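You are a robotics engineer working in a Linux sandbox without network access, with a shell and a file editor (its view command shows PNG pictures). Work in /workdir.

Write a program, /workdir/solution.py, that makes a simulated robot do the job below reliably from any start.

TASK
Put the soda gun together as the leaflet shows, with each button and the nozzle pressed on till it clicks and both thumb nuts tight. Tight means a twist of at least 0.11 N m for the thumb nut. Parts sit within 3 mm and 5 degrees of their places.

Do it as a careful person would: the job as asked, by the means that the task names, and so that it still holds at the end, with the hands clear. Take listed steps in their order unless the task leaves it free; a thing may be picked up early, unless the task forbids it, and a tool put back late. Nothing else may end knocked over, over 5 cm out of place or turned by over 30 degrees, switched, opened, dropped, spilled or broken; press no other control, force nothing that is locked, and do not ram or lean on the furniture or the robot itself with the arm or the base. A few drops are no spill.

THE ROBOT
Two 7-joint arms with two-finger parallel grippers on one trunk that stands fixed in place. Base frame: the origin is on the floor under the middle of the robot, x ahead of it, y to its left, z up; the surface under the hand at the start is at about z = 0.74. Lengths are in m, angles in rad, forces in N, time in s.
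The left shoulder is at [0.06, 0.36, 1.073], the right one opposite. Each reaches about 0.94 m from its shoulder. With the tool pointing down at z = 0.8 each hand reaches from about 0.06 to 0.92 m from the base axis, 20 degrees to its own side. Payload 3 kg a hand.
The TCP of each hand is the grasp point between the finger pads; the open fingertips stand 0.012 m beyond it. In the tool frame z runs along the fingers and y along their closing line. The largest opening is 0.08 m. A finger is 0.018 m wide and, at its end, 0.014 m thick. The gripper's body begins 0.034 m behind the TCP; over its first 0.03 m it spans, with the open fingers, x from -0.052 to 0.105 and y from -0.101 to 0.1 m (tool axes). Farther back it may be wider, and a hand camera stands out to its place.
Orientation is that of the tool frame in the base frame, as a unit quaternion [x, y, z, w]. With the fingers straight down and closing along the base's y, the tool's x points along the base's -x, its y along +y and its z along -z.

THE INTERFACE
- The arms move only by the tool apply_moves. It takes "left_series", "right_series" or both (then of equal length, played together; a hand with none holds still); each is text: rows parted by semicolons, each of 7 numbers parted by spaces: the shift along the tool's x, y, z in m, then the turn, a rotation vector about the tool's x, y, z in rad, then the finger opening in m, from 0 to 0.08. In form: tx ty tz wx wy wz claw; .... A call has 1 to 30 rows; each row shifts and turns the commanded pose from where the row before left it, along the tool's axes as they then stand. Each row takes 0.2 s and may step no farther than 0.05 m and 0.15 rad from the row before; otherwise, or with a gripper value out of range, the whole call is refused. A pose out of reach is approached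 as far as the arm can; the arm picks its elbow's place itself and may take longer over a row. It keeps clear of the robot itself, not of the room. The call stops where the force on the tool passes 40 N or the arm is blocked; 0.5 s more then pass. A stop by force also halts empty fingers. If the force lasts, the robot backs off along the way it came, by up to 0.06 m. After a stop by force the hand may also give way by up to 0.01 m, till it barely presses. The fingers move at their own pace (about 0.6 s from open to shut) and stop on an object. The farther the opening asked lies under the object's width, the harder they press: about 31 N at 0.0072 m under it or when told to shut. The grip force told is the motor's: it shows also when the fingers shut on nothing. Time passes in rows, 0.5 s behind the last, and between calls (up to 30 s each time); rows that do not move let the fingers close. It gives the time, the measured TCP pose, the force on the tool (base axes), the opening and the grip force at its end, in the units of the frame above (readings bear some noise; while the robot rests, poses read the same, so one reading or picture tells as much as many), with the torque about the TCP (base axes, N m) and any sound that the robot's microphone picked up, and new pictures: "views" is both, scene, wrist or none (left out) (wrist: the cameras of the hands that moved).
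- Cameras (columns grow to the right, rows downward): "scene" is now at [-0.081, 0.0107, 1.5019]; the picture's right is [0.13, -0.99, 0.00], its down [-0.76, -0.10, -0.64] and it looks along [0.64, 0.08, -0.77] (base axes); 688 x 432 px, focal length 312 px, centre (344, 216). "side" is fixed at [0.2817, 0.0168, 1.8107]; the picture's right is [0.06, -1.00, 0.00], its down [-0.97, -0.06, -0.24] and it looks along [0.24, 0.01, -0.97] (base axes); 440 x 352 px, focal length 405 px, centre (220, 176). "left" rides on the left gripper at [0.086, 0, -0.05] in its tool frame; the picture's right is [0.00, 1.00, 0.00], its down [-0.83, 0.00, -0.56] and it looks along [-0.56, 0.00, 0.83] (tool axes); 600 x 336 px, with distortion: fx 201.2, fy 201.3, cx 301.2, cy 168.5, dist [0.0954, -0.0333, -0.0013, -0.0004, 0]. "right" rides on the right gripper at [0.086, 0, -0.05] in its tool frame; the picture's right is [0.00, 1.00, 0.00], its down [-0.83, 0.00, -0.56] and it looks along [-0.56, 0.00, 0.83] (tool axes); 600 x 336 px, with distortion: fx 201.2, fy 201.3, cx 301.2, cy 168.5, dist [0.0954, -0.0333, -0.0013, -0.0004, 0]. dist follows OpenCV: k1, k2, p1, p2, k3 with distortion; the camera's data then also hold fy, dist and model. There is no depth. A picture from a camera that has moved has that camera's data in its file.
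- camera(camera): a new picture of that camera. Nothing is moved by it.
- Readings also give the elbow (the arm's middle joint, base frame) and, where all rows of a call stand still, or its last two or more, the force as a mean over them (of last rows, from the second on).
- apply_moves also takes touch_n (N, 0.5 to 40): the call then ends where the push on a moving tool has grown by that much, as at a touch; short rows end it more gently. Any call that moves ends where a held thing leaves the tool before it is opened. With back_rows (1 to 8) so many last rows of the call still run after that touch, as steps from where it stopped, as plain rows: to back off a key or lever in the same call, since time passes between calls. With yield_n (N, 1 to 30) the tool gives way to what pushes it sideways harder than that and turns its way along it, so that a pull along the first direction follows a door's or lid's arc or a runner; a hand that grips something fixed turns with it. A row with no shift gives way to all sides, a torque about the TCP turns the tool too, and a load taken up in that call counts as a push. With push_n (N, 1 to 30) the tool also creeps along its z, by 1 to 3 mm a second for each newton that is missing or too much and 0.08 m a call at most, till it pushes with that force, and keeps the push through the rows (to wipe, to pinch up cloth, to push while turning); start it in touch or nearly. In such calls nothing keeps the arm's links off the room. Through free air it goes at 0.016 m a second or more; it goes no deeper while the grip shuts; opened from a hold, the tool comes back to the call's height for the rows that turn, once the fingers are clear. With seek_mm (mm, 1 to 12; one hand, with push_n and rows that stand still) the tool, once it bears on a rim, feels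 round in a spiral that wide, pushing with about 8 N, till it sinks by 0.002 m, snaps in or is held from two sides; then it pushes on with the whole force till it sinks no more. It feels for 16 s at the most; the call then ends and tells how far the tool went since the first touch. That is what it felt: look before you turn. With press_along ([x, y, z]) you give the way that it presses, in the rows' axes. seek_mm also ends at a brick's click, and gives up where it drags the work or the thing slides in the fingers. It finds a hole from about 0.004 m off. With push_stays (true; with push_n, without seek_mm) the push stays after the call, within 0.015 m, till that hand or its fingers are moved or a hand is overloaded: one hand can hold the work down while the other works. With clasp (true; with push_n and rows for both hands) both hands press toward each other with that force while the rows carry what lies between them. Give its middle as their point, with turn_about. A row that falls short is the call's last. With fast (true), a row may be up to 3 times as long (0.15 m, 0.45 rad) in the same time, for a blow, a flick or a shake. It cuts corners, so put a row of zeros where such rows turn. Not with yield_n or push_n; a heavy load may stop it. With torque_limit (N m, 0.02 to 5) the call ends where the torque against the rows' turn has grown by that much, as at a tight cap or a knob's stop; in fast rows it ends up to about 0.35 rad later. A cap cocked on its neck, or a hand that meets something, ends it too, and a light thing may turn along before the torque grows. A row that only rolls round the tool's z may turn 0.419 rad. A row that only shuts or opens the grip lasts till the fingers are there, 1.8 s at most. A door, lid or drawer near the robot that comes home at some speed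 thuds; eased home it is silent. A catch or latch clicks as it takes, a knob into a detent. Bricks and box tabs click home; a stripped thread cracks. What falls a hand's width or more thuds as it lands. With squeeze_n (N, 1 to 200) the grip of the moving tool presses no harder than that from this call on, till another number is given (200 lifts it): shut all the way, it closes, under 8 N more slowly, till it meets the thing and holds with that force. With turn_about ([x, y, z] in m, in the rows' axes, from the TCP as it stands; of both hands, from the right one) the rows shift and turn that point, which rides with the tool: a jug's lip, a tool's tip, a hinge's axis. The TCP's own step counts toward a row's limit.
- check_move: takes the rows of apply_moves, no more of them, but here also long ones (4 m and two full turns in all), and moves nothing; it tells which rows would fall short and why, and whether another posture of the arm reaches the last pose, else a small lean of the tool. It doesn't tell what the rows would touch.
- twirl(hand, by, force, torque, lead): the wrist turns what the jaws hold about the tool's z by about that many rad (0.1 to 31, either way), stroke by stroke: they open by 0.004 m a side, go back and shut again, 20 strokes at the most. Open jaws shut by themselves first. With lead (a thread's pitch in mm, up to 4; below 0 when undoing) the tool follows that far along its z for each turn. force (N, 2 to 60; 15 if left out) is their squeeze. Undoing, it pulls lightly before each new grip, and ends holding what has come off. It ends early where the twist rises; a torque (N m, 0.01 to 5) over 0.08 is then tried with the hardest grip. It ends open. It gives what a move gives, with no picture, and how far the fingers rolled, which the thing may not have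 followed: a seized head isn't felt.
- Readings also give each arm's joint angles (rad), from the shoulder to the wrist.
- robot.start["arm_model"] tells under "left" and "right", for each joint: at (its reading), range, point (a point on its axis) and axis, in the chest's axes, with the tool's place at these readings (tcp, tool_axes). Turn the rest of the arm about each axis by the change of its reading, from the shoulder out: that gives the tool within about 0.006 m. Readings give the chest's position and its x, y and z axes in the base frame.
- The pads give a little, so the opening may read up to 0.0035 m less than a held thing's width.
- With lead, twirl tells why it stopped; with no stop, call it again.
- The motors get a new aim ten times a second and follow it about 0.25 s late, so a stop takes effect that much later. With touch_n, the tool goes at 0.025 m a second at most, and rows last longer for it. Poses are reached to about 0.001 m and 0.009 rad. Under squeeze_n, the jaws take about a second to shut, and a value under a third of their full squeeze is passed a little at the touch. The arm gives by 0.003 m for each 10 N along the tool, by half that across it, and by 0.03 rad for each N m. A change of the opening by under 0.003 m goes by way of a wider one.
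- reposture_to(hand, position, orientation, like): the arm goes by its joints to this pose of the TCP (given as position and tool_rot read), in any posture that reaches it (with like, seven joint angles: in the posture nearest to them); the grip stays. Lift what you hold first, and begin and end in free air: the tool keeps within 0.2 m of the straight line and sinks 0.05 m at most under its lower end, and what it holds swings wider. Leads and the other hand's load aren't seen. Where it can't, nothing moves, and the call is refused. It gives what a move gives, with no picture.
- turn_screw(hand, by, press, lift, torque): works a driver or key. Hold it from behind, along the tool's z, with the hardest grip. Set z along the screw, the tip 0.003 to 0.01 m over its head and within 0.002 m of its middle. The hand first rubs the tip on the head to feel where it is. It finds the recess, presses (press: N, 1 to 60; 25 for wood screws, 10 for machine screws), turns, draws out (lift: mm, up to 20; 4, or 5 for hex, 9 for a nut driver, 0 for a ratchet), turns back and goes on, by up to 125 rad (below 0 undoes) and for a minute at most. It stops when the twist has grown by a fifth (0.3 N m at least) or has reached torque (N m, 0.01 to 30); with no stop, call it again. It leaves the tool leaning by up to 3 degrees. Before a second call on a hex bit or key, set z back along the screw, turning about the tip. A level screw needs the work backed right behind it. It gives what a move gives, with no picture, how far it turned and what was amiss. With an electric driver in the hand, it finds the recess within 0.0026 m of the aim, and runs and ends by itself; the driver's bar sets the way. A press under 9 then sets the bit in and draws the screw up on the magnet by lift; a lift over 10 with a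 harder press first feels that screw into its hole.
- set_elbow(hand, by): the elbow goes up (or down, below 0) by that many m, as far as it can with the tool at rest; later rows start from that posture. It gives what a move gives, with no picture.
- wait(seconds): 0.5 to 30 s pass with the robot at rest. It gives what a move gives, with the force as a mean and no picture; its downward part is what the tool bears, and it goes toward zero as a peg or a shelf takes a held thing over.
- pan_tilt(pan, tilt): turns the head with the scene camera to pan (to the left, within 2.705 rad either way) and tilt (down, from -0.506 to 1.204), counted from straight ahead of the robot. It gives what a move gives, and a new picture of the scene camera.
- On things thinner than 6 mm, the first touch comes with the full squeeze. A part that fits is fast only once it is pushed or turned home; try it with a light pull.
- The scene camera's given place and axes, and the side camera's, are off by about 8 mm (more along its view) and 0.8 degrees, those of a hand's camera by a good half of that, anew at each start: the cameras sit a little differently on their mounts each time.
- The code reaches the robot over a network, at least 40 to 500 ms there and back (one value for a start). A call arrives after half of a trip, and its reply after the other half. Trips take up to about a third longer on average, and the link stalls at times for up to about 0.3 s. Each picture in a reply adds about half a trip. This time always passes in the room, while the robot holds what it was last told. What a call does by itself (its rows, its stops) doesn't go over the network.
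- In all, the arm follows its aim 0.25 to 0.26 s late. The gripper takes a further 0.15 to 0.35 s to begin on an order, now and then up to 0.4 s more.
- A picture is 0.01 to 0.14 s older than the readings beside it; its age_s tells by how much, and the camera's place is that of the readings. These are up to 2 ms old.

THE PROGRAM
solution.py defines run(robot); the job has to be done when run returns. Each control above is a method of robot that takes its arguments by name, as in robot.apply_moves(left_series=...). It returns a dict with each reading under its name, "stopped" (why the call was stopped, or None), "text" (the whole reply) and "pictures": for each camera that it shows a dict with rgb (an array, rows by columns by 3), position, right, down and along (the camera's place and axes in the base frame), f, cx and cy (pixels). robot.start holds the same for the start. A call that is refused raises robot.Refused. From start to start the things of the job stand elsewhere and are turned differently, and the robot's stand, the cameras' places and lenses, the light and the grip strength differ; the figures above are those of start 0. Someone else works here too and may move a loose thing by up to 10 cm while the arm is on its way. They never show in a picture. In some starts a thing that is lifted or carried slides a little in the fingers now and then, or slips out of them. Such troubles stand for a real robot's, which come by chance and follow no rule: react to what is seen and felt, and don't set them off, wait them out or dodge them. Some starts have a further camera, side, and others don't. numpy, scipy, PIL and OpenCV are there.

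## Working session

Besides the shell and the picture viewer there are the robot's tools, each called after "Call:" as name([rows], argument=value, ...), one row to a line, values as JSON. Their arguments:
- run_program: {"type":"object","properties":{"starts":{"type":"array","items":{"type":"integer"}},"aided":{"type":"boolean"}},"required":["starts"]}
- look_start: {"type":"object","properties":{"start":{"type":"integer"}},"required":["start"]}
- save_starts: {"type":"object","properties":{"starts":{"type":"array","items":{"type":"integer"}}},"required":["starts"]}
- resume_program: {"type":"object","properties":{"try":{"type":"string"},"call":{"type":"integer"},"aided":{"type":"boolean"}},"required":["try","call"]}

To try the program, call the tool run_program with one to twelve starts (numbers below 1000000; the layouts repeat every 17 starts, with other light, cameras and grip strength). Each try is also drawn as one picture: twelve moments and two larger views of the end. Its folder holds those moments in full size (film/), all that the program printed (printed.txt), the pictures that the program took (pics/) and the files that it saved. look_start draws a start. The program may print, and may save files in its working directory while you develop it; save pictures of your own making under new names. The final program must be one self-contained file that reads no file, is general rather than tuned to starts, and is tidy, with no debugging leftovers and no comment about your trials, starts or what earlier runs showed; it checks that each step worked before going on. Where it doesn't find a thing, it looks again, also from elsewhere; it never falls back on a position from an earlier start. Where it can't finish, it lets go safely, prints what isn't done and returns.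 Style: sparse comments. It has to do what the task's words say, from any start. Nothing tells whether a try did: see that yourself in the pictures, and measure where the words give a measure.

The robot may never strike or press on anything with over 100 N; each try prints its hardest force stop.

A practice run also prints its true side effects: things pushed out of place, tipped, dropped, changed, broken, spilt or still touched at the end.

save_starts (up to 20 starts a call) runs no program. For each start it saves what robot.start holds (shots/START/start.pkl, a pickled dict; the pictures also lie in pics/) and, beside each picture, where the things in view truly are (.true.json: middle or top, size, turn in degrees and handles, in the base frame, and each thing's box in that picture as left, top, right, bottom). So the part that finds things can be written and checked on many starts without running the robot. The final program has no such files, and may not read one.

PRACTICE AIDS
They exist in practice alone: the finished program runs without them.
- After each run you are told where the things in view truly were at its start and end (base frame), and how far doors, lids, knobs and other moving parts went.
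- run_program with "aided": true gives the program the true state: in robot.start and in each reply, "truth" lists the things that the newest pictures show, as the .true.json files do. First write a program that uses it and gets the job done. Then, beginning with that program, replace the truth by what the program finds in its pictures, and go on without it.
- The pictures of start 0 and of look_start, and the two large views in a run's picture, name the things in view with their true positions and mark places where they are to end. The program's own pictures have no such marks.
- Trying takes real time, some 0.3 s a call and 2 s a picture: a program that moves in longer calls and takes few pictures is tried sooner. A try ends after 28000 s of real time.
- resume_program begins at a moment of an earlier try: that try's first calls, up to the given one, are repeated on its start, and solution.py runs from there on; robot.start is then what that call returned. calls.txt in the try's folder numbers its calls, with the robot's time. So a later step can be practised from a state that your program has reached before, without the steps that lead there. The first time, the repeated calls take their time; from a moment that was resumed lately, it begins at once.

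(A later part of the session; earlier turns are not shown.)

```bash
cd /workdir; ls; ls dev; ls runs | tail -40; wc -l dev/p*.py; cat dev/build.sh
```

```text
__pycache__
dev
pics
runs
shots
solution.py
start0
v
ba.py
base.py
brief.sh
build.sh
data.py
dbg.py
e1.py
e10.py
e11.py
e12.py
e13.py
e14.py
e15.py
e2.py
e3.py
e4.py
e5.py
e6.py
e7.py
e8.py
e9.py
geo.py
good1.py
gun0.pkl
gun0b.pkl
guns.pkl
ik.py
m0_6.npy
m0_9.npy
meas.py
meas2.py
mont.py
noz.pkl
nuts.py
old
p0_head.py
p1_view.py
p2_shape.py
p3_find.py
p4_arm.py
p5_plan.py
p6_bench.py
p7_job.py
scenes.pkl
stances.pkl
t1.py
t10.py
t11.py
t12.py
t13.py
t14.py
t15.py
t16.py
t17.py
t18.py
t19.py
t2.py
t20.py
t21.py
t22.py
t23.py
t24.py
t25.py
t26.py
t27.py
t28.py
t29.py
t3.py
t30.py
t31.py
t32.py
t33.py
t4.py
t5.py
t6.py
t7.py
t8.py
t9.py
018_start26
018_start29
018_start30
019_start26
020_start34
020_start35
020_start38
020_start39
020_start40
020_start41
020_start44
020_start45
020_start47
020_start48
020_start49
020_start50
021_start47
022_start47
023_start47
024_start53
024_start54
024_start56
024_start57
024_start59
024_start61
024_start64
024_start65
025_start53
026_start68
026_start70
026_start71
026_start72
026_start73
026_start74
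026_start76
026_start77
026_start79
026_start80
026_start81
026_start84
   51 dev/p0_head.py
   96 dev/p1_view.py
  204 dev/p2_shape.py
  139 dev/p3_find.py
  170 dev/p4_arm.py
  132 dev/p5_plan.py
  154 dev/p6_bench.py
  212 dev/p7_job.py
 1158 total
#!/bin/sh
cd /workdir; cat dev/p[0-9]_*.py > solution.py
[ -n "$1" ] && cat dev/dbg.py >> solution.py
[ -n "$2" ] && cat dev/$2 >> solution.py
python3 -m py_compile solution.py && wc -l solution.py
```

```bash
cd /workdir; cat dev/p0_head.py dev/p1_view.py dev/p2_shape.py
```

```text
"""Assemble the soda gun: six buttons, the plate, two thumb nuts and the nozzle."""
from collections import namedtuple
from itertools import product

import cv2
import numpy as np
from scipy import ndimage
from scipy.optimize import least_squares
from scipy.spatial import ConvexHull
from scipy.spatial.transform import Rotation

MM = 0.001
UP = np.array([0.0, 0.0, 1.0])
TABLE = 0.74

# The hand, in its tool frame.
CAMERA_AT = np.array([0.086, 0.0, -0.05])
CAMERA_AXES = np.array([[0.0, -0.8269, -0.5623], [1.0, 0.0, 0.0], [0.0, -0.5623, 0.8269]])
FINGERTIP, PAD_MIDDLE = 0.012, 0.005
OPEN, SHUT = 0.08, 0.0


class Trouble(Exception):
    """A step did not work."""


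def spin(yaw):
    return np.array([[np.cos(yaw), -np.sin(yaw), 0], [np.sin(yaw), np.cos(yaw), 0], [0, 0, 1]])


class Pose(namedtuple("Pose", "p yaw pitch roll", defaults=(0.0, 0.0))):
    """A hand with its fingers down. At yaw 0 the camera is on the robot's side; a positive pitch lowers it."""

    @property
    def axes(self):
        return Rotation.from_euler("ZYX", [self.yaw, np.pi - self.pitch, self.roll]).as_matrix()

    def shifted(self, by):
        return self._replace(p=self.p + by)


def wrap(angle, about=0.0):
    return about + (angle - about + np.pi) % (2 * np.pi) - np.pi


def heading(yaw):
    return np.array([np.cos(yaw), np.sin(yaw), 0.0])


def gap(a, b):
    return float(np.hypot(a[0] - b[0], a[1] - b[1]))


# ---------------------------------------------------------------- pictures

WOOD = np.array([1.0, 0.76, 0.5])
ANY = (-999, -998, 998, 999)

# Hue, saturation, brightness against the wood, and chroma.
# A span fades in over its first two figures and out over its last two.
COLOURS = {
    "red": ((-12, -2, 11, 17), (0.15, 0.3, 1, 2), ANY),
    "green": ((65, 95, 140, 165), (0.08, 0.2, 1, 2), ANY),
    "blue": ((195, 215, 235, 250), (0.1, 0.25, 1, 2), ANY),
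    "yellow": ((38, 43, 52, 62), (0.25, 0.45, 1, 2), ANY),
    "white": (ANY, (-2, -1, 0.18, 0.36), (0.4, 0.7, 8, 9)),
    "orange": ((13, 19, 25, 29), (0.3, 0.55, 1, 2), ANY),
    "nut": ((31, 36, 56, 66), (0.4, 0.68, 1, 2), ANY),
    "plate": (ANY, (-2, -1, 0.15, 0.33), (0.25, 0.45, 8, 9)),
    "nozzle": (ANY, ANY, (-2, -1, 0.7, 1.1), (-2, -1, 0.1, 0.3)),
    "grey": (ANY, (-2, -1, 0.1, 0.45), ANY),
    "wood": ((21, 27, 35, 41), (0.15, 0.27, 0.66, 0.8), (0.1, 0.2, 8, 9)),
}


class View:
    """A hand camera's picture. Its mount holds the camera's errors: shift, turn and the swell of outlines."""

    def __init__(self, picture, opening, mount):
        self.rgb = np.asarray(picture["rgb"], np.float32)
        self.given_at = np.array(picture["position"], float)
        axes = np.array([picture["right"], picture["down"], picture["along"]], float).T
        self.given_axes = Rotation.from_matrix(axes).as_matrix()
        self.focal = np.array([picture["f"], picture.get("fy", picture["f"])], float)
        self.centre = np.array([picture["cx"], picture["cy"]], float) - 0.5
        self.dist = np.array(picture.get("dist", np.zeros(5)), float)
        self.tool_axes = Rotation.from_matrix(self.given_axes @ CAMERA_AXES.T).as_matrix()
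        self.tool_at = self.given_at - self.tool_axes @ CAMERA_AT
        self.mount = mount
        self.follow_mount()

        self.clear = np.ones(self.rgb.shape[:2], np.float32)
        for solid in finger_solids(opening):
            corners = self.project(solid @ self.tool_axes.T + self.tool_at)
            cv2.fillConvexPoly(self.clear, cv2.convexHull(corners.astype(np.int32)), 0)

        # Colours are measured against the table's wood, which takes out the light and the camera's cast.
        smooth = self.smoothed()
        hsv = cv2.cvtColor(smooth, cv2.COLOR_RGB2HSV)
        warm = smooth[(abs(hsv[..., 0] - 30) < 18) & (hsv[..., 1] > 0.3) & (hsv[..., 2] > 30)]
        self.wood = np.median(warm / warm[:, 1:2], 0) * np.median(warm[:, 1]) if len(warm) else WOOD * 99
        self.last_layer = {}

    def smoothed(self):
        return cv2.GaussianBlur(self.rgb, (0, 0), 0.6) + 3

    def layer(self, name):
        """How well each pixel matches the named colour, from 0 to 1."""
        if name not in self.last_layer:
            balanced = np.float32(self.smoothed() * WOOD / self.wood)
            hue, saturation, light = cv2.split(cv2.cvtColor(balanced, cv2.COLOR_RGB2HSV))
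            channels = (hue + 30) % 360 - 30, saturation, light, saturation * light
            matches = [np.interp(c, span, (0, 1, 1, 0)) for c, span in zip(channels, COLOURS[name])]
            self.last_layer = {name: np.prod(matches, 0).astype(np.float32)}
        return self.last_layer[name]

    def follow_mount(self):
        self.at = self.given_at + self.given_axes @ self.mount[:3]
        self.axes = self.given_axes @ Rotation.from_rotvec(self.mount[3:6]).as_matrix()

    def flat(self, points):
        local = (points - self.at) @ self.axes
        return local[..., :2] / np.maximum(local[..., 2:], 1e-3)

    def project(self, points):
        flat = self.flat(points)
        x, y = flat[..., 0], flat[..., 1]
        k1, k2, p1, p2, k3 = self.dist
        r2 = np.minimum(x * x + y * y, 3.0)
        gain = 1 + r2 * (k1 + r2 * (k2 + r2 * k3))
        bent = np.stack([x * gain + 2 * p1 * x * y + p2 * (r2 + 2 * x * x),
                         y * gain + 2 * p2 * x * y + p1 * (r2 + 2 * y * y)], -1)
        return bent * self.focal + self.centre


def sample(image, pixels, method=cv2.INTER_LINEAR):
    """The image at a two-dimensional array of pixels; zero outside."""
    return cv2.remap(image, pixels.astype(np.float32), None, method)


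def finger_solids(opening):
    def section(depth, inner, outer, z, side):
        return [(x, side * (opening / 2 + y), z) for x in (depth, -depth) for y in (inner, outer)]

    for side in (1, -1):
        yield np.array(section(0.012, -0.004, 0.016, 0.014, side) + section(0.012, -0.004, 0.018, -0.012, side))
        yield np.array(section(0.012, -0.002, 0.018, -0.008, side) + section(0.02, 0.012, 0.05, -0.05, side))


# ---------------------------------------------------------------- shapes (sizes in mm)

def ring(radius, z, u=0.0, v=0.0):
    angles = np.linspace(0, 2 * np.pi, 40, endpoint=False)
    return np.c_[u + radius * np.cos(angles), v + radius * np.sin(angles), np.full(40, z)] * MM


def post(*profile):
    return np.vstack([ring(radius, z) for radius, z in profile])


def rod(height, *profile):
    return post(*profile)[:, [2, 0, 1]] + UP * height * MM


def block(us, vs, zs):
    return np.array([(u, v, z) for u in us for v in vs for z in zs]) * MM


def pad(u, v, *profile):
    return np.vstack([ring(radius, z, i * u, j * v) for i in (1, -1) for j in (1, -1) for radius, z in profile])


# A shape is convex solids whose outline is seen, solids that only hide it, and the rims of holes.
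# One that has fallen over also has its tilt, and the height of the place to grip.
Shape = namedtuple("Shape", "solids hiding holes tilt grip", defaults=([], [], 0.0, 0.0))


def tipped(shape, grip, degrees):
    """The shape with its top tilted toward u, resting on the table with the place to grip over its origin."""
    turn = Rotation.from_euler("y", degrees, degrees=True)
    solids = [turn.apply(solid - UP * grip * MM) for solid in shape.solids]
    lift = -np.vstack(solids)[:, 2].min()
    return Shape([solid + UP * lift for solid in solids], tilt=np.radians(abs(degrees)), grip=lift)


# In the gun's frame u runs to the spigot and v to the left of that; seats are in the leaflet's order.
SEATS = {"red": (26, -13), "green": (0, -13), "blue": (-26, -13),
         "yellow": (26, 13), "white": (0, 13), "orange": (-26, 13)}
STUDS = [(55, 0), (-55, 0)]
GUN_TOP, ON_REST = 0.066, 0.0096

GUN = Shape([pad(56, 18, (9, 28), (11.1, 29), (12, 31), (12, 63), (11.1, 65), (9, 66)),
             rod(47, (11, 68), (11, 81), (10, 82)),
             rod(47, (17.9, -68), (16.8, -160), (14.5, -176)),
             rod(47, (20.1, -119.5), (20.1, -134)),
             block((49.6, -169.3), (35.6, -35.6), (0, 6)),
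             block((18.9, 41.9), (58, -58), (0, 6)),
             block((-138.2, -161.4), (58, -58), (0, 6))],
            [rod(47, (14, -170), (14, -210)), block((-140, -120), (26, -26), (0, 35)),
             block((-55, 40), (26, -26), (0, 30))] + [post((2.6, 67), (2.6, 82)) + [u * MM, 0, 0] for u, _ in STUDS])
BUTTON = Shape([post((7.75, 1), (7.75, 16), (6.8, 17)), post((9.5, 0), (9.5, 1.5))])
NUT = Shape([post((10.3, 10), (11, 10.7), (11, 19.3), (10.3, 20)), post((5.7, 0), (5.7, 10))])
PLATE = Shape([block((66, -66), (29, -29), (6.5, 9))],
              [block((66, -66), (side * 29, side * 25), (0, 6.5)) for side in (1, -1)],
              [ring(8.4, 9, *seat) for seat in SEATS.values()] + [ring(3.1, 9, *stud) for stud in STUDS])
NOZZLE = Shape([rod(15.5, (16.3, -27), (16.3, 3.5), (10.4, 27))])
NOZZLE_REST = Shape([block((-34, 16), (25, -25), (-10, 4))])

# The ways in which a part can lie, the right way first.
STANCES = {"button": [BUTTON, tipped(BUTTON, 12, 96), tipped(BUTTON, 12, 180)],
           "nut": [NUT, tipped(NUT, 15, 62), tipped(NUT, 15, 90), tipped(NUT, 15, 180)],
           "plate": [PLATE],
           "nozzle": [NOZZLE, tipped(NOZZLE, 15.5, 90), tipped(NOZZLE, 15.5, -90)]}


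def kind_of(name):
    return "button" if name in SEATS else name.split()[-1]


def is_round(shape):
    """Whether the shape is the same from all sides."""
    spread = (np.vstack(shape.solids)[:, :2] ** 2).mean(0)
    return abs(spread[0] / spread[1] - 1) < 1e-6


class Thing:
    """A shape standing at a place."""

    def __init__(self, shape, p, yaw=0.0):
        self.shape, self.p, self.yaw = shape, np.array(p, float), yaw

    def world(self, points):
        return points @ spin(self.yaw).T + self.p

    def local(self, points):
        return (points - self.p) @ spin(self.yaw)

    def point(self, u, v, z):
        return self.world(np.array([u, v, z]) * MM)


def outline(view, thing, others=()):
    """Points of the thing's visible outline (in its own frame), their pixels and outward normals."""
    def hull(owner, solid):
        flat = view.flat(owner.world(solid)) * view.focal
        order = cv2.convexHull(flat.astype(np.float32), returnPoints=False)[:, 0]
        return solid[order], flat[order]

    shape = thing.shape
    rims = [hull(thing, solid) for solid in shape.solids + shape.holes]
    covers = [(hull(owner, solid)[1], owner.p[2] + solid[:, 2].max() - thing.p[2]) for owner in (thing, *others)
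              for solid in owner.shape.solids + owner.shape.hiding]
    found = []
    for index, (corners, flat) in enumerate(rims):
        is_hole = index >= len(shape.solids)
        lengths = np.linalg.norm(np.roll(flat, -1, 0) - flat, axis=1) + 1e-9
        ends = np.cumsum(lengths)
        along = np.linspace(0, ends[-1], min(int(ends[-1] / 2) + 1, 200), endpoint=False)
        side = np.searchsorted(ends, along, "right")
        runs = np.roll(corners, -1, 0)[side] - corners[side]
        points = corners[side] + runs * (1 + (along - ends[side]) / lengths[side])[:, None]
        spots = view.flat(thing.world(points)) * view.focal
        free = np.ones(len(points), bool)
        for other, (cover, top) in enumerate(covers):
            own = other < len(shape.solids) + len(shape.hiding)
            if not (own and (is_hole or other == index)):
                sides = np.roll(cover, -1, 0) - cover
                out = np.c_[sides[:, 1], -sides[:, 0]] / (np.linalg.norm(sides, axis=1)[:, None] + 1e-9)
                outside = (spots @ out.T - (cover * out).sum(1)).max(1)
                free &= outside > 1 if own else (outside > 3) | (points[:, 2] > top - 0.003)
        pixels = view.project(thing.world(points))
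        ahead = view.project(thing.world(points + runs * 1e-3)) - pixels
        normals = np.c_[ahead[:, 1], -ahead[:, 0]] / (np.linalg.norm(ahead, axis=1)[:, None] + 1e-12)
        free &= sample(view.clear, (pixels[:, None] + normals[:, None] * [[-3], [3]])).min(1) > 0.99
        found.append((points[free], pixels[free], normals[free] * (-1 if is_hole else 1)))
    return [np.vstack(column) for column in zip(*found)]


def edges(image, pixels, normals, reach):
    """How far along each normal the nearest strong edge lies, and how strong it is."""
    steps = np.arange(-reach - 1, reach + 1.01, 0.25)
    line = pixels[:, None] + steps[:, None] * normals[:, None]
    aside = normals[:, None, ::-1] * [1, -1]
    profile = np.atleast_3d(sum(sample(image, line + k * aside, cv2.INTER_CUBIC) for k in (-1, 0, 1)) / 3)
    slope, steps = np.linalg.norm(profile[:, 6:] - profile[:, :-6], axis=2), steps[3:-3]
    rows = np.arange(len(pixels))
    peak = np.argmax((slope * np.exp(-0.5 * (steps / reach) ** 2))[:, 1:-1], 1) + 1
    for _ in range(3):
        peak = np.clip(peak + np.sign(slope[rows, peak + 1] - slope[rows, peak - 1]).astype(int)
                       * (np.maximum(slope[rows, peak + 1], slope[rows, peak - 1]) > slope[rows, peak]),
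                       1, len(steps) - 2)
    before, top, after = (slope[rows, peak + k] for k in (-1, 0, 1))
    between = np.clip(0.5 * (before - after) / np.minimum(before - 2 * top + after, -1e-6), -1, 1)
    return steps[peak] + 0.25 * between, top


def fit(views, thing, layer, reaches, others=(), mounts=(), lifted=False):
    """Moves the thing (and the given camera mounts) till its outline lies on the pictures' edges,
    first those of the named layer, then the fine ones. Returns the share of the outline that does."""
    def apply(values):
        thing.p, thing.yaw = values[:3].copy(), values[3]
        for index, mount in enumerate(mounts):
            mount[:] = values[4 + 7 * index:11 + 7 * index]
        for view in views:
            view.follow_mount()

    def misses(values, seen, softness):
        apply(values)
        off = np.concatenate([(((view.project(thing.world(points)) - goals) * normals).sum(1) + view.mount[6]) * weights
                              for view, points, goals, normals, weights in seen])
        return np.r_[np.sign(off) * np.sqrt(np.log1p((off / softness) ** 2)), (values - expected) / spread]

    expected = np.r_[thing.p, thing.yaw, np.zeros(7 * len(mounts))]
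    spread = np.r_[0.02, 0.02, 0.02 if lifted else 1e-6, 0.2, ([0.001] * 3 + [0.002] * 3 + [0.1]) * len(mounts)]
    share = 0.0
    for reach in reaches:
        seen, hits = [], []
        for view in views:
            points, pixels, normals = outline(view, thing, others)
            if len(points) > 5:
                off, strength = edges(view.layer(layer) * 100 if reach > 2.5 else view.rgb, pixels, normals, reach)
                seen.append((view, points, pixels + normals * off[:, None], normals, np.clip(strength / 25, 0, 1)))
                hits.append((abs(off - view.mount[6]) < 1) & (strength > 6))
        if not seen:
            return 0.0
        share = np.concatenate(hits).mean()
        values = np.r_[thing.p, thing.yaw, np.ravel(mounts)]
        apply(least_squares(misses, values, x_scale=spread, args=(seen, max(0.4, reach / 5)), max_nfev=8).x)
    return share


def contrast(views, thing, layer, others=()):
    """How much stronger the layer is just inside the thing's outline than just outside."""
    results = []
    for view in views:
        _, pixels, normals = outline(view, thing, others)
        if len(pixels) > max(8, 0.4 * len(outline(view, thing)[0])):
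            across = sample(view.layer(layer), pixels[:, None] + normals[:, None] * [[-3], [-1.5], [1.5], [3]])
            results.append(across[:, :2].mean() - across[:, 2:].mean())
    return sum(results) / max(len(results), min(len(views), 3))


def agreement(views, thing, others=()):
    """How closely the pictures' edges follow the thing's outline, from 0 to 1."""
    marks = [[0.0]]
    for view in views:
        _, pixels, normals = outline(view, thing, others)
        if len(pixels) > 5:
            off, strength = edges(view.rgb, pixels, normals, 1.5)
            marks.append(np.exp(-2 * (off - view.mount[6]) ** 2) * strength / (strength + 10))
    return np.concatenate(marks).mean()
```

```bash
cd /workdir; cat dev/p3_find.py dev/p4_arm.py
```

```text
# ---------------------------------------------------------------- finding things

CELL = 0.002


def grid_over(xs, ys):
    return np.dstack(np.meshgrid(np.arange(*xs, CELL), np.arange(*ys, CELL), 0.0, indexing="ij"))


GRID = grid_over((0.26, 1.06), (-0.54, 0.7))
# The height at which a part is looked for, and the yaws to try.
SEARCHES = {"button": (0.01, [0]), "nut": (0.015, [0]),
            "plate": (0.009, np.radians(np.arange(0, 180, 5))), "nozzle": (0.024, np.radians(np.arange(0, 360, 10)))}


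def from_above(views, layer, height, grid=GRID):
    """Each view's layer on a level plane over the table, masked where it is not seen."""
    maps = np.ma.masked_all((len(views), *grid.shape[:2]), np.float32)
    for index, view in enumerate(views):
        pixels = view.project(grid + UP * (TABLE + height))
        maps[index] = np.ma.masked_where(sample(view.clear, pixels) < 0.99, sample(view.layer(layer), pixels))
    return maps


def heights_of(things, grid=GRID):
    """How high the things stand over the table, cell by cell."""
    heights = np.zeros(grid.shape[:2], np.float32)
    for solid in [thing.world(solid) for thing in things for solid in thing.shape.solids + thing.shape.hiding]:
        footprint = np.zeros(heights.shape, np.uint8)
        corners = (solid - grid[0, 0])[:, 1::-1] / CELL * 16
        cv2.fillConvexPoly(footprint, cv2.convexHull(corners.astype(np.int32)), 1, shift=4)
        faces = ConvexHull(solid).equations
        roof, cells = faces[faces[:, 2] > 0.2], footprint > 0
        tops = (-(grid[cells][:, :2] @ roof[:, :2].T + roof[:, 3]) / roof[:, 2]).min(1)
        heights[cells] = np.maximum(heights[cells], tops - TABLE)
    return heights


def height_at(heights, points, grid=GRID):
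    cells = np.clip(np.rint((points - grid[0, 0])[..., :2] / CELL), 0, np.array(heights.shape) - 1).astype(int)
    return heights[cells[..., 0], cells[..., 1]]


def distance_to(cells):
    return cv2.distanceTransform(np.uint8(~cells), cv2.DIST_L2, 3) * CELL


def stencil(shape, yaw):
    """Weights that set the shape's footprint against a band around it."""
    half = int(np.linalg.norm(np.vstack(shape.solids)[:, :2], axis=1).max() / CELL) + 7
    inside = np.zeros((2 * half + 1,) * 2, np.uint8)
    for index, solid in enumerate(shape.solids + shape.holes):
        corners = ((solid @ spin(yaw).T)[:, 1::-1] / CELL + half) * 16
        cv2.fillConvexPoly(inside, cv2.convexHull(corners.astype(np.int32)), int(index < len(shape.solids)), shift=4)
    band = (inside == 0) & (distance_to(inside > 0) <= 0.009)
    return (inside / inside.sum() - band / band.sum()).astype(np.float32)


def peaks(image, shape, yaws, grid=GRID):
    """The few places where the shape's footprint stands out most in a map: (score, place, yaw)."""
    best, turns = np.zeros((2, *image.shape), np.float32)
    for yaw in yaws:
        scores = cv2.filter2D(image.astype(np.float32), -1, stencil(shape, yaw))
        turns[scores > best] = yaw
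        best = np.maximum(best, scores)
    cells = np.argwhere((best == ndimage.maximum_filter(best, 11)) & (best > 0.15))
    cells = sorted(map(tuple, cells), key=lambda cell: -best[cell])[:4]
    return [(best[cell], grid[cell] + UP * TABLE, float(turns[cell])) for cell in cells]


def find_gun(views):
    maps = from_above(views, "grey", 0.047)
    image = maps.min(0).filled(0) * (maps.count(0) > 2)
    best, rating = None, 0.08
    for score, place, yaw in peaks(image, Shape(GUN.solids[:4]), np.radians(np.arange(0, 360, 5))):
        gun = Thing(GUN, place, yaw)
        score *= fit(views, gun, "grey", (10, 8, 6, 4, 3, 2.5))
        if score > rating:
            best, rating = gun, score
    return best


def best_stance(views, name, place, yaw, others, fallen):
    """The part fitted at about that place: the right way up or, if it may have fallen, in any stance."""
    kind, colour = kind_of(name), name.split()[-1]
    on_gun = place[2] > TABLE + GUN_TOP / 2
    best, rating = None, -1.0
    for shape in STANCES[kind][:None if fallen else 1]:
        turns = [0] if is_round(shape) or kind == "plate" else range(0, 360, 30 if shape.tilt else 180)
        heights = (TABLE, TABLE + ON_REST) if shape is NOZZLE and not on_gun else [place[2]]
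        for turn, height in product(turns, heights):
            thing = Thing(shape, (*place[:2], height), yaw + np.radians(turn))
            thing.p -= spin(thing.yaw) @ (np.vstack(shape.solids).mean(0) * [1, 1, 0])
            fit(views, thing, colour, (4, 2.5, 2, 1.5) if shape.tilt else (6, 4, 3, 2, 1.5), others, lifted=on_gun)
            mark = agreement(views, thing, others) + 0.08 * (shape.tilt == 0)
            if mark > rating and gap(thing.p, place) < 0.014 and abs(thing.p[2] - place[2]) < 0.02:
                best, rating = thing, mark
    return best, rating


def find_part(views, name, others, clutter, grid=GRID, fallen=False, level=0.0):
    """The best match for a part at that level, by its colour and its outline; None if there is no fair one."""
    colour = name.split()[-1]
    height, yaws = SEARCHES[kind_of(name)]
    maps = from_above(views, colour, level + height, grid)
    image = maps.sum(0).filled(0) / np.maximum(maps.count(0), min(len(views), 3))
    floor = heights_of(others, grid)
    image[floor > level + (0.01 if fallen and (level or colour not in ("white", "plate", "nozzle")) else 0)] = 0
    best, rating = None, 0.06
    for score, place, yaw in peaks(image, STANCES[kind_of(name)][0], yaws, grid):
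        if height_at(clutter, place) < 0.02 and 0.6 * score > rating:
            place[2] += np.clip(height_at(floor, place, grid), level, level + 0.01)
            thing, mark = best_stance(views, name, place, yaw, others, fallen)
            match = score * mark * contrast(views, thing, colour, others) if thing else 0
            if match > rating:
                best, rating = thing, match
    return best


def still_there(view, part, name, others):
    """False if the view should show the part at its place and doesn't."""
    return (len(outline(view, part, others)[0]) < 25 or agreement([view], part, others) > 0.28
            or contrast([view], part, name.split()[-1], others) > 0.05)


def map_leaflets(views, gun):
    """Heights of the leaflets, which lean back from their front edge."""
    paper = from_above(views, "plate", 0.0).mean(0).filled(0) > 0.6
    paper = ndimage.binary_opening(paper & (heights_of([gun]) == 0) & (GRID[..., 0] > 0.6), np.ones((3, 75)))
    return np.minimum(1.4 * CELL * np.cumsum(np.maximum.accumulate(paper, 0), 0), 0.27)


def map_strangers(views, known):
    """Heights of whatever stands on the table apart from the known cells."""
    solid = from_above(views, "wood", 0.03).max(0).filled(1) < 0.6
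    solid = ndimage.binary_opening(solid & (distance_to(known) > 0.035) & (GRID[..., 0] > 0.4), np.ones((3, 3)))
    return 0.07 * (distance_to(solid) < 0.008)


# ---------------------------------------------------------------- arms

STILL = np.zeros(6)


class Link:
    """The robot and its newest reply."""

    def __init__(self, robot):
        self.robot, self.reply = robot, robot.start

    def call(self, name, **arguments):
        try:
            self.reply = getattr(self.robot, name)(**arguments)
        except self.robot.Refused as refusal:
            raise Trouble(f"refused: {refusal}") from refusal
        return self.reply


class Arm:
    """One arm, steered from its measured pose."""

    def __init__(self, link, side):
        self.link, self.side = link, side
        self.sign = 1 if side == "left" else -1
        self.shoulder = np.array([0.06, 0.36 * self.sign, 1.073])
        self.rest = Pose(np.array([0.4, 0.39 * self.sign, 1.15]), 0.0)
        self.claw = OPEN
        self.mount = np.zeros(7)
        self.offset, self.skew = np.zeros(3), np.eye(3)

    def read(self, name):
        return np.array(self.link.reply[f"{self.side}_{name}"], float)

    @property
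    def at(self):
        return self.read("position") + self.offset

    @property
    def axes(self):
        return self.skew @ Rotation.from_quat(self.read("tool_rot")).as_matrix()

    @property
    def width(self):
        return float(self.read("gripper_width"))

    @property
    def pose(self):
        axes = self.axes
        wrist_yaw = self.bearing(self.at) + self.sign * self.read("joint angles")[6]
        yaw = wrap(np.arctan2(-axes[1, 0], -axes[0, 0]), wrist_yaw)
        return Pose(self.at, yaw, -np.arcsin(axes[2, 0]), np.arctan2(-axes[2, 1], -axes[2, 2]))

    def bearing(self, p):
        return float(np.arctan2(p[1] - self.shoulder[1], p[0] - self.shoulder[0]))

    def twist(self, pose):
        """About what the last joint reads in that pose; it goes from -3.65 to 2.08."""
        return wrap(self.sign * (pose.yaw - self.bearing(pose.p)), -np.pi / 4)

    def spare_reach(self, pose):
        fingers = pose.axes[:, 2]
        flange = pose.p - 0.207 * fingers - self.shoulder
        along = flange @ fingers
        return 0.719 - np.hypot(along, np.linalg.norm(flange - along * fingers) - 0.088)

    def within_reach(self, pose, spare=0.02):
        """The pose, drawn toward the shoulder as far as needed."""
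        return pose.shifted(heading(self.bearing(pose.p)) * min(self.spare_reach(pose) - spare, 0))

    def strain(self, pose):
        """How awkward the pose is: 1 at a limit of the reach or of the wrist, or by the other arm's rest."""
        spare, twist = self.spare_reach(pose), self.twist(pose)
        outward = pose.axes[:, 2] @ heading(self.bearing(pose.p))
        return (np.interp(spare, (0.002, 0.007, 0.02, 0.06, 0.42, 0.48), (1, 0.3, 0.05, 0, 0, 1))
                + np.interp(twist + 1.5 * pose.pitch * np.sin(twist), (-3.3, -2.6, -0.3, 1.5, 1.9), (1, 0.05, 0, 0.04, 1))
                + np.interp(outward + 1.4 * spare, (0.62, 0.9), (0, 1))
                + np.interp(gap(pose.p, self.rest.p * [1, -1, 1]), (0.27, 0.35, 0.6), (1, 0.15, 0)))

    def way(self, start, goal, step):
        """Poses along a straight line, turning the way that the last joint allows."""
        angles = np.array(start[1:])
        turn = np.array([self.bearing(goal.p) + self.sign * self.twist(goal), goal.pitch, goal.roll]) - angles
        count = int(np.linalg.norm(goal.p - start.p) / step + abs(turn).sum() / 0.14) + 1
        spare = min(self.spare_reach(start), self.spare_reach(goal), 0.02) - 0.001
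        return [self.within_reach(Pose(start.p + share * (goal.p - start.p), *angles + share * turn), spare)
                for share in np.arange(1, count + 1) / count]

    def play(self, rows, **options):
        series = "; ".join(" ".join(f"{v:.5f}" for v in (*row, self.claw)) for row in rows)
        return self.link.call("apply_moves", **{f"{self.side}_series": series}, **options)

    def rows_to(self, goal, step):
        at, axes, rows = self.at, self.axes, []
        for pose in self.way(self.pose, goal, step):
            rows.append([*axes.T @ (pose.p - at), *Rotation.from_matrix(axes.T @ pose.axes).as_rotvec()])
            at, axes = pose.p, pose.axes
        return rows + [STILL]

    def move(self, goal, **options):
        """Goes in a straight line and comes to rest."""
        rows = self.rows_to(goal, 0.04)
        for first in range(0, len(rows), 30):
            self.play(rows[first:first + 30], **options)
            self.check_stop()

    def check_stop(self):
        if self.link.reply["stopped"]:
            raise Trouble(f"the {self.side} arm was stopped: {self.link.reply['stopped']}")

    def miss(self, goal):
        turn = Rotation.from_matrix(self.axes.T @ goal.axes).magnitude()
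        return max(np.linalg.norm(goal.p - self.at), 0.06 * turn)

    def go(self, goal, within=0.006, **options):
        """Moves, and corrects what is left."""
        for _ in range(8 if within < 0.002 else 3):
            if self.miss(goal) < within:
                return
            self.move(goal, **options)
        if self.miss(goal) > within + 0.002:
            raise Trouble(f"the {self.side} arm does not reach {goal.p.round(3)}")

    def straighten(self, goal=None):
        """Goes by the joints to the goal, or stays, with the elbow over the line from shoulder to wrist."""
        pose, like = goal or self.pose, self.read("joint angles")
        like[[0, 2, 4, 6]] = -self.sign * self.bearing(pose.p), 0, 0, self.twist(pose)
        turn = Rotation.from_matrix(self.skew.T @ pose.axes).as_quat()
        try:
            self.link.call("reposture_to", hand=self.side, position=(pose.p - self.offset).tolist(),
                           orientation=turn.tolist(), like=like.tolist())
        except Trouble:
            self.link.call("set_elbow", hand=self.side, by=0.3)
        else:
            self.check_stop()

    def set_claw(self, opening, **options):
        self.claw = opening
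        self.play([STILL] * 3, **options)

    def feel_to(self, goal, force):
        """Goes on till the goal or a touch; tells whether it touched."""
        rows = self.rows_to(goal, 0.01)
        return bool(self.play(rows, touch_n=force)["stopped"])

    def press(self, way, force, seek):
        """Feels for the fit, pushes home and eases off again; tells whether something clicked."""
        reply = self.play([STILL] * 3, push_n=force, seek_mm=seek, press_along=(self.axes.T @ way).round(4).tolist())
        clicked = "snap" in str(reply.get("heard"))
        self.ease(way)
        return clicked

    def ease(self, way):
        give = 0.00015 * (1 + (way @ self.axes[:, 2]) ** 2)
        for _ in range(5):
            push = -self.read("force") @ way
            if push > 2.5:
                self.play([[*self.axes.T @ way * (1 - push) * give, 0, 0, 0], STILL, STILL])

    def look(self):
        picture = self.play([STILL], views="wrist")["pictures"].get(self.side)
        if picture is None:
            picture = self.link.robot.camera(camera=self.side)["pictures"][self.side]
        view = View(picture, self.width, self.mount)
        # A picture tells the pose more finely than the readings do.
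        self.offset = view.tool_at - self.read("position")
        self.skew = view.tool_axes @ Rotation.from_quat(self.read("tool_rot")).as_matrix().T
        return view
```

```bash
cd /workdir; cat dev/p5_plan.py dev/p6_bench.py
```

```text
# ---------------------------------------------------------------- choosing grips

# How a part is held: the TCP's place ahead of and over the part's foot, the hand's lean, its yaws against
# the part's when taking and when putting, and how far it pitches in between.
Hold = namedtuple("Hold", "cost ahead height pitch roll takes puts turn", defaults=(0.0,))
Plan = namedtuple("Plan", "cost arm hold take put target")

NUTS = ["front nut", "rear nut"]
ORDER = [*SEATS, "plate", *NUTS, "nozzle"]
# The width read on a part, and the opening on the way to it.
GRIPS = {"button": (0.0145, 0.032), "nut": (0.021, 0.038), "plate": (0.0577, OPEN), "nozzle": (0.0304, 0.056)}
PITCHES = (0, 0.1, -0.1, 0.2, -0.2, 0.3, -0.3, 0.4, -0.4, 0.5, -0.5, -0.6)
LEAN_ON_TABLE = np.array([-0.85, 0.5])
ALL_ROUND = np.radians(np.arange(0, 360, 10))
ASLANT = np.radians(np.arange(45, 360, 90))
ENDWISE = (0, np.pi)


def seat_of(gun, name):
    """The part as it stands when it is home."""
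    if name == "nozzle":
        return Thing(NOZZLE, gun.point(95, 0, 31.5), gun.yaw)
    if name == "plate":
        return Thing(PLATE, gun.point(0, 0, 66), gun.yaw)
    if name in SEATS:
        return Thing(BUTTON, gun.point(*SEATS[name], 67.5), gun.yaw)
    return Thing(NUT, gun.point(*STUDS[NUTS.index(name)], 75), gun.yaw)


def holds_for(kind, seating):
    """The holds that suit an upright part. Those for seating it are fewer than those for shifting it."""
    if kind == "nozzle" and seating:
        return [Hold(0, 0.003, 0.0225, pitch, 0, [np.pi], [np.pi]) for pitch in (0.42, 0.36)]
    if kind == "nozzle":
        return [Hold(abs(pitch), 0, 0.0225, pitch, 0, [yaw], [yaw]) for pitch in PITCHES[:7] for yaw in ENDWISE]
    if kind == "plate":
        return [Hold(abs(pitch) + 3 * abs(ahead), ahead, 0.015 + 0.009 * abs(pitch), pitch, 0, ENDWISE, ENDWISE)
                for pitch in PITCHES[:7] for ahead in (0, 0.02, -0.02, 0.04, -0.04)]
    height = 0.0165 if kind == "button" else 0.0225 if seating else 0.0195
    pitches = [0] if seating and kind == "nut" else PITCHES
    # Over the gun a button is held aslant, between its neighbours.
    puts = ASLANT if seating and kind == "button" else ALL_ROUND
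    if seating:
        options = product(pitches, [0], [0], (0, 0.003))
    else:
        options = product(pitches, (0, 0.2, -0.2), (0, 0.004, -0.004), (0, 0.003, 0.005))
    return [Hold(abs(pitch) * (1 if seating else 0.4) + abs(roll) + 25 * abs(ahead) + 15 * higher, ahead,
                 height + higher + 0.004 * abs(pitch) + 0.016 * abs(roll), pitch, roll, ALL_ROUND, puts)
            for pitch, roll, ahead, higher in options]


def holds_when_tipped(shape, righting):
    """The holds for a fallen part: to right it as far as the hand can pitch, or to shift it as it lies."""
    def hold(cost, pitch, yaw, puts, turn=0.0):
        corner = FINGERTIP * np.cos(pitch) + 0.009 * abs(np.sin(pitch))
        height = max(shape.grip + PAD_MIDDLE * np.cos(pitch), corner + 0.002)
        return Hold(cost, 0, height, pitch, 0, ALL_ROUND if is_round(shape) else [yaw], puts, turn)

    if righting:
        low, high = LEAN_ON_TABLE * min(shape.tilt / np.ptp(LEAN_ON_TABLE), 1)
        return [hold(0, low, 0, ALL_ROUND, high - low), hold(0, high, np.pi, ALL_ROUND, low - high)]
    return [hold(0.4 * abs(pitch) + 0.3 * abs(np.sin(yaw)), pitch, yaw, [yaw])
            for pitch in PITCHES for yaw in np.radians([0, 90, 180, 270])]


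def hand_on(thing, hold, yaw, turn=0.0):
    pose = Pose(thing.p + heading(yaw) * hold.ahead + UP * hold.height, yaw, hold.pitch + turn, hold.roll)
    return pose.shifted(-PAD_MIDDLE * pose.axes[:, 2] * [1, 1, 0])


def points_near(heights, p, radius=0.28):
    """Points on the tops and sides of what stands around p and is higher than it."""
    distances = np.linalg.norm(GRID[..., :2] - p[:2], axis=2)
    cells = (distances < np.where(heights > 0.03, radius, radius / 2)) & (heights > max(p[2] - TABLE + 0.001, 0))
    feet = cv2.erode(heights, np.ones((3, 3), np.uint8))
    steep = cells & (heights - feet > 0.004) & (distances < 0.16)
    cells[1::2] = cells[:, 1::2] = False
    points = [GRID[cells] + UP * heights[cells, None]]
    for depth in np.arange(0, 0.09, 0.005):
        steep &= heights - depth > feet
        points.append(GRID[steep] + UP * (heights[steep, None] - depth))
    return np.vstack(points) + UP * TABLE


def hand_boxes(opening):
    """The hand as boxes that run on backward: x from and to, half the width, and z of the front."""
    return [(-0.009, 0.009, opening / 2 + 0.014, FINGERTIP), (-0.011, 0.011, opening / 2 + 0.026, -0.01),
            (-0.021, 0.021, 0.103, -0.034), (-0.053, 0, 0.017, -0.044), (0.072, 0.108, 0.017, -0.047),
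            (0, 0.08, 0.007, -0.06), (-0.046, 0.046, 0.095, -0.1)]


def clearance(points, pose, opening):
    """The hand's distance from the points, and its body's from the table."""
    axes = pose.axes
    x, y, z = axes.T @ (points - pose.p).T
    least = 0.05
    for back, front, wide, lead in hand_boxes(opening):
        outside = np.array([np.maximum(back - x, x - front), abs(y) - wide, z - lead]).clip(0)
        least = np.sqrt((outside ** 2).sum(0).min(initial=least ** 2))
        if lead < -0.02:
            lowest = min(axes[2] @ (end, side, lead) for end in (back, front) for side in (wide, -wide))
            least = min(least, max(pose.p[2] + lowest - TABLE, 0))
    return least


def best_pose(arm, poses, points, opening):
    """The cost of the easiest of the poses, and that pose; a cost of 1 rules it out."""
    best = (1.0, None)
    for cost, pose in sorted(((arm.strain(pose), pose) for pose in poses), key=lambda pair: pair[0]):
        if cost < best[0]:
            cost += np.interp(clearance(points, pose, opening), (0.0005, 0.003, 0.008, 0.025), (1, 0.35, 0.08, 0))
            best = min(best, (cost, pose), key=lambda pair: pair[0])
    return best


def choose_plan(arms, holds, opening, part, around, target, beyond, limit=1.0):
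    """The best way for one arm to bring the part to the target; None if all cost more than the limit."""
    best = None
    for hold in sorted(holds, key=lambda hold: hold.cost):
        for arm in arms:
            if hold.cost < limit:
                puts = [hand_on(target, hold, target.yaw + yaw, hold.turn) for yaw in hold.puts]
                put_cost, put = best_pose(arm, puts, beyond, opening)
                if hold.cost + put_cost < limit:
                    takes = [hand_on(part, hold, part.yaw + yaw) for yaw in hold.takes]
                    take_cost, take = best_pose(arm, takes, around, opening)
                    if hold.cost + put_cost + take_cost < limit:
                        limit = hold.cost + put_cost + take_cost
                        best = Plan(limit, arm, hold, take, put, target)
    return best


# ---------------------------------------------------------------- the table

TRAVEL_HEIGHT = 0.14
SURVEY = [(0.52, 0.25, -0.5), (0.52, 0.02, -0.5), (0.68, 0.04, -0.3), (0.68, 0.25, -0.4)]


def aloft(pose):
    return pose.shifted(UP * max(TABLE + TRAVEL_HEIGHT - pose.p[2], 0))


def grid_around(p, span):
    return grid_over((p[0] - span, p[0] + span), (p[1] - span, p[1] + span))


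class Bench:
    """What is known to stand on the table, and getting about over it."""

    def __init__(self, robot):
        link = Link(robot)
        self.arms = [Arm(link, "right"), Arm(link, "left")]
        self.gun, self.loose, self.fitted = None, {}, {}
        self.disturbed = set()
        self.clutter = np.zeros(GRID.shape[:2], np.float32)

    def things(self, but=None):
        return [self.gun, *self.fitted.values(), *(part for name, part in self.loose.items() if name != but)]

    def heights(self, but=None):
        return np.maximum(self.clutter, heights_of(self.things(but)))

    def travel(self, arm, goal):
        """Takes the other arm out of the way, and this one up, across and down to the goal."""
        for other in self.arms:
            if other is not arm:
                self.park(other)
        self.cross(arm, goal)

    def park(self, arm):
        if arm.miss(arm.rest) > 0.03:
            self.cross(arm, arm.within_reach(aloft(arm.pose).shifted(UP * 0.03), 0.1))
            arm.straighten(arm.rest)
            arm.go(arm.rest)

    def cross(self, arm, goal):
        start, end = aloft(arm.pose), aloft(goal)
        arm.go(start)
        blocked = distance_to(self.clutter > TRAVEL_HEIGHT) < 0.125
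        if any(height_at(blocked, pose.p) for pose in arm.way(start, end, 0.02)):
            edge = GRID[blocked][:, 0].min()
            start, end = (pose.shifted([min(edge - pose.p[0], 0), 0, 0]) for pose in (start, end))
            arm.go(start)
        if abs(arm.twist(end) - arm.twist(start)) > 1.6:
            # A long turn is left to the last joint, or the elbow would swing out with it.
            start = arm.within_reach(Pose(start.p, start.yaw))
            arm.go(start)
            arm.straighten(Pose(start.p, arm.bearing(start.p) + arm.sign * arm.twist(end)))
        arm.go(end)
        if abs(arm.read("joint angles")[2]) > 0.4:
            arm.straighten()
        arm.go(aloft(goal))
        arm.go(goal)

    def look_from(self, arm, poses):
        views = []
        for pose in poses:
            self.travel(arm, arm.within_reach(pose))
            views.append(arm.look())
        return views

    def survey(self, shift=(0, 0)):
        return [view for arm in self.arms for view in self.look_from(arm, [
            Pose(np.array([x + shift[0], (y + shift[1]) * arm.sign, 1.03]), 0, pitch) for x, y, pitch in SURVEY])]

    def circle_gun(self):
        over = self.gun.point(-20, 0, 150)
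        return [view for arm in self.arms for view in self.look_from(arm, [
            Pose(over, arm.bearing(over) + arm.sign * turn, pitch)
            for turn, pitch in ((1.4, 0), (0, 0.25), (-1.2, -0.25), (-2.4, 0))])]

    def learn(self):
        """Finds the gun, uses it to measure how the hand cameras sit, and finds the parts."""
        mounts = [arm.mount for arm in self.arms]
        views = self.survey()
        self.gun = find_gun(views)
        if self.gun is None:
            views = self.survey((-0.06, 0.1))
            self.gun = find_gun(views)
        if self.gun is None:
            raise Trouble("the gun is not in sight")
        fit(views, self.gun, "grey", (5, 4, 3, 2, 2, 1.5), mounts=mounts)
        self.clutter = map_leaflets(views, self.gun)
        views += self.circle_gun()
        if fit(views, self.gun, "grey", (6, 4, 3, 2, 2, 1.5, 1.5), mounts=mounts) < 0.6:
            raise Trouble("the gun can't be measured")
        self.clutter = map_leaflets(views, self.gun)
        for name in ("nozzle", "plate", *SEATS, *NUTS):
            self.locate(name, views)
        nuts = [name for name in NUTS if name in self.loose]
        self.loose.update(zip(nuts, sorted(map(self.loose.get, nuts), key=lambda nut: -self.gun.local(nut.p)[0])))
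        self.clutter = np.maximum(self.clutter, map_strangers(views, self.heights() > 0))

    def locate(self, name, views, grid=GRID, level=0.0):
        """Notes where the views show the part; tells whether they do."""
        part = find_part(views, name, self.things(name), self.clutter, grid, name in self.disturbed, level)
        if part is None:
            return False
        self.loose[name] = part
        if name == "nozzle" and part.p[2] > TABLE + 0.005:
            self.clutter = np.maximum(self.clutter, heights_of([Thing(NOZZLE_REST, part.p, part.yaw)]))
        return True

    def search(self, name):
        """Looks the table over again, then the top of the gun, then the table from other places."""
        self.disturbed.add(name)
        views = self.survey()
        if not self.locate(name, views):
            close = self.circle_gun()
            if not (self.locate(name, close, grid_around(self.gun.p, 0.1), GUN_TOP)
                    or self.locate(name, close, grid_around(self.gun.p, 0.25))
                    or self.locate(name, self.survey((-0.06, 0.1)))):
                raise Trouble("it is not in sight")

    def viewpoints(self, arm, p, yaw):
        """Two poses that show the place from different sides, without glare and out of the hand's shadow."""
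        heights, points, choices = self.heights(), points_near(self.clutter, p, 0.3), []
        for way in arm.bearing(p) + arm.sign * np.arange(-2.6, 1.5, 0.4):
            for side in (0.1, -0.1):
                wanted = aloft(Pose(p + spin(way) @ (0.065, side, 0.12), way, -0.25))
                pose = arm.within_reach(wanted)
                eye = pose.p + pose.axes @ CAMERA_AT
                rays = np.linspace(p + ring(10, 12)[::5], eye, 60)
                hidden = (height_at(heights, rays) > rays[..., 2] - TABLE).any(0).mean()
                cost = (5 * hidden + 30 * gap(pose.p, wanted.p) + 5 * arm.strain(pose)
                        + 10 * (clearance(points, pose, OPEN) < 0.02) + 0.3 * abs(wrap(way - yaw)))
                choices.append((cost, eye, pose))
        _, eye, last = min(choices, key=lambda choice: choice[0])
        return min(choices, key=lambda choice: choice[0] + 25 * max(0.14 - gap(choice[1], eye), 0))[2], last

    def sight(self, name, arm, yaw):
        """Looks at the part from close by; tells whether it is still about there."""
        place = self.loose.pop(name).p
        level = GUN_TOP if place[2] > TABLE + GUN_TOP / 2 else 0.0
        views = self.look_from(arm, self.viewpoints(arm, place, yaw))
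        spans = (0.1 if name in ("plate", "nozzle") else 0.03, 0.2)
        return any(self.locate(name, views, grid_around(place, span), level) for span in spans)

    def free_spot(self, name, shape):
        """The shape as it would stand at a roomy place that both arms reach."""
        room = distance_to(self.heights(name) > 0)
        spots = grid_over((0.44, 0.6), (-0.25, 0.25)).reshape(-1, 3) + UP * TABLE
        worth = height_at(room, spots).clip(0, 0.09 if name == "plate" else 0.06) - 0.05 * abs(spots[:, 1])
        return Thing(shape, spots[(worth + 0.02 * spots[:, 0]).argmax()], self.gun.yaw)
```

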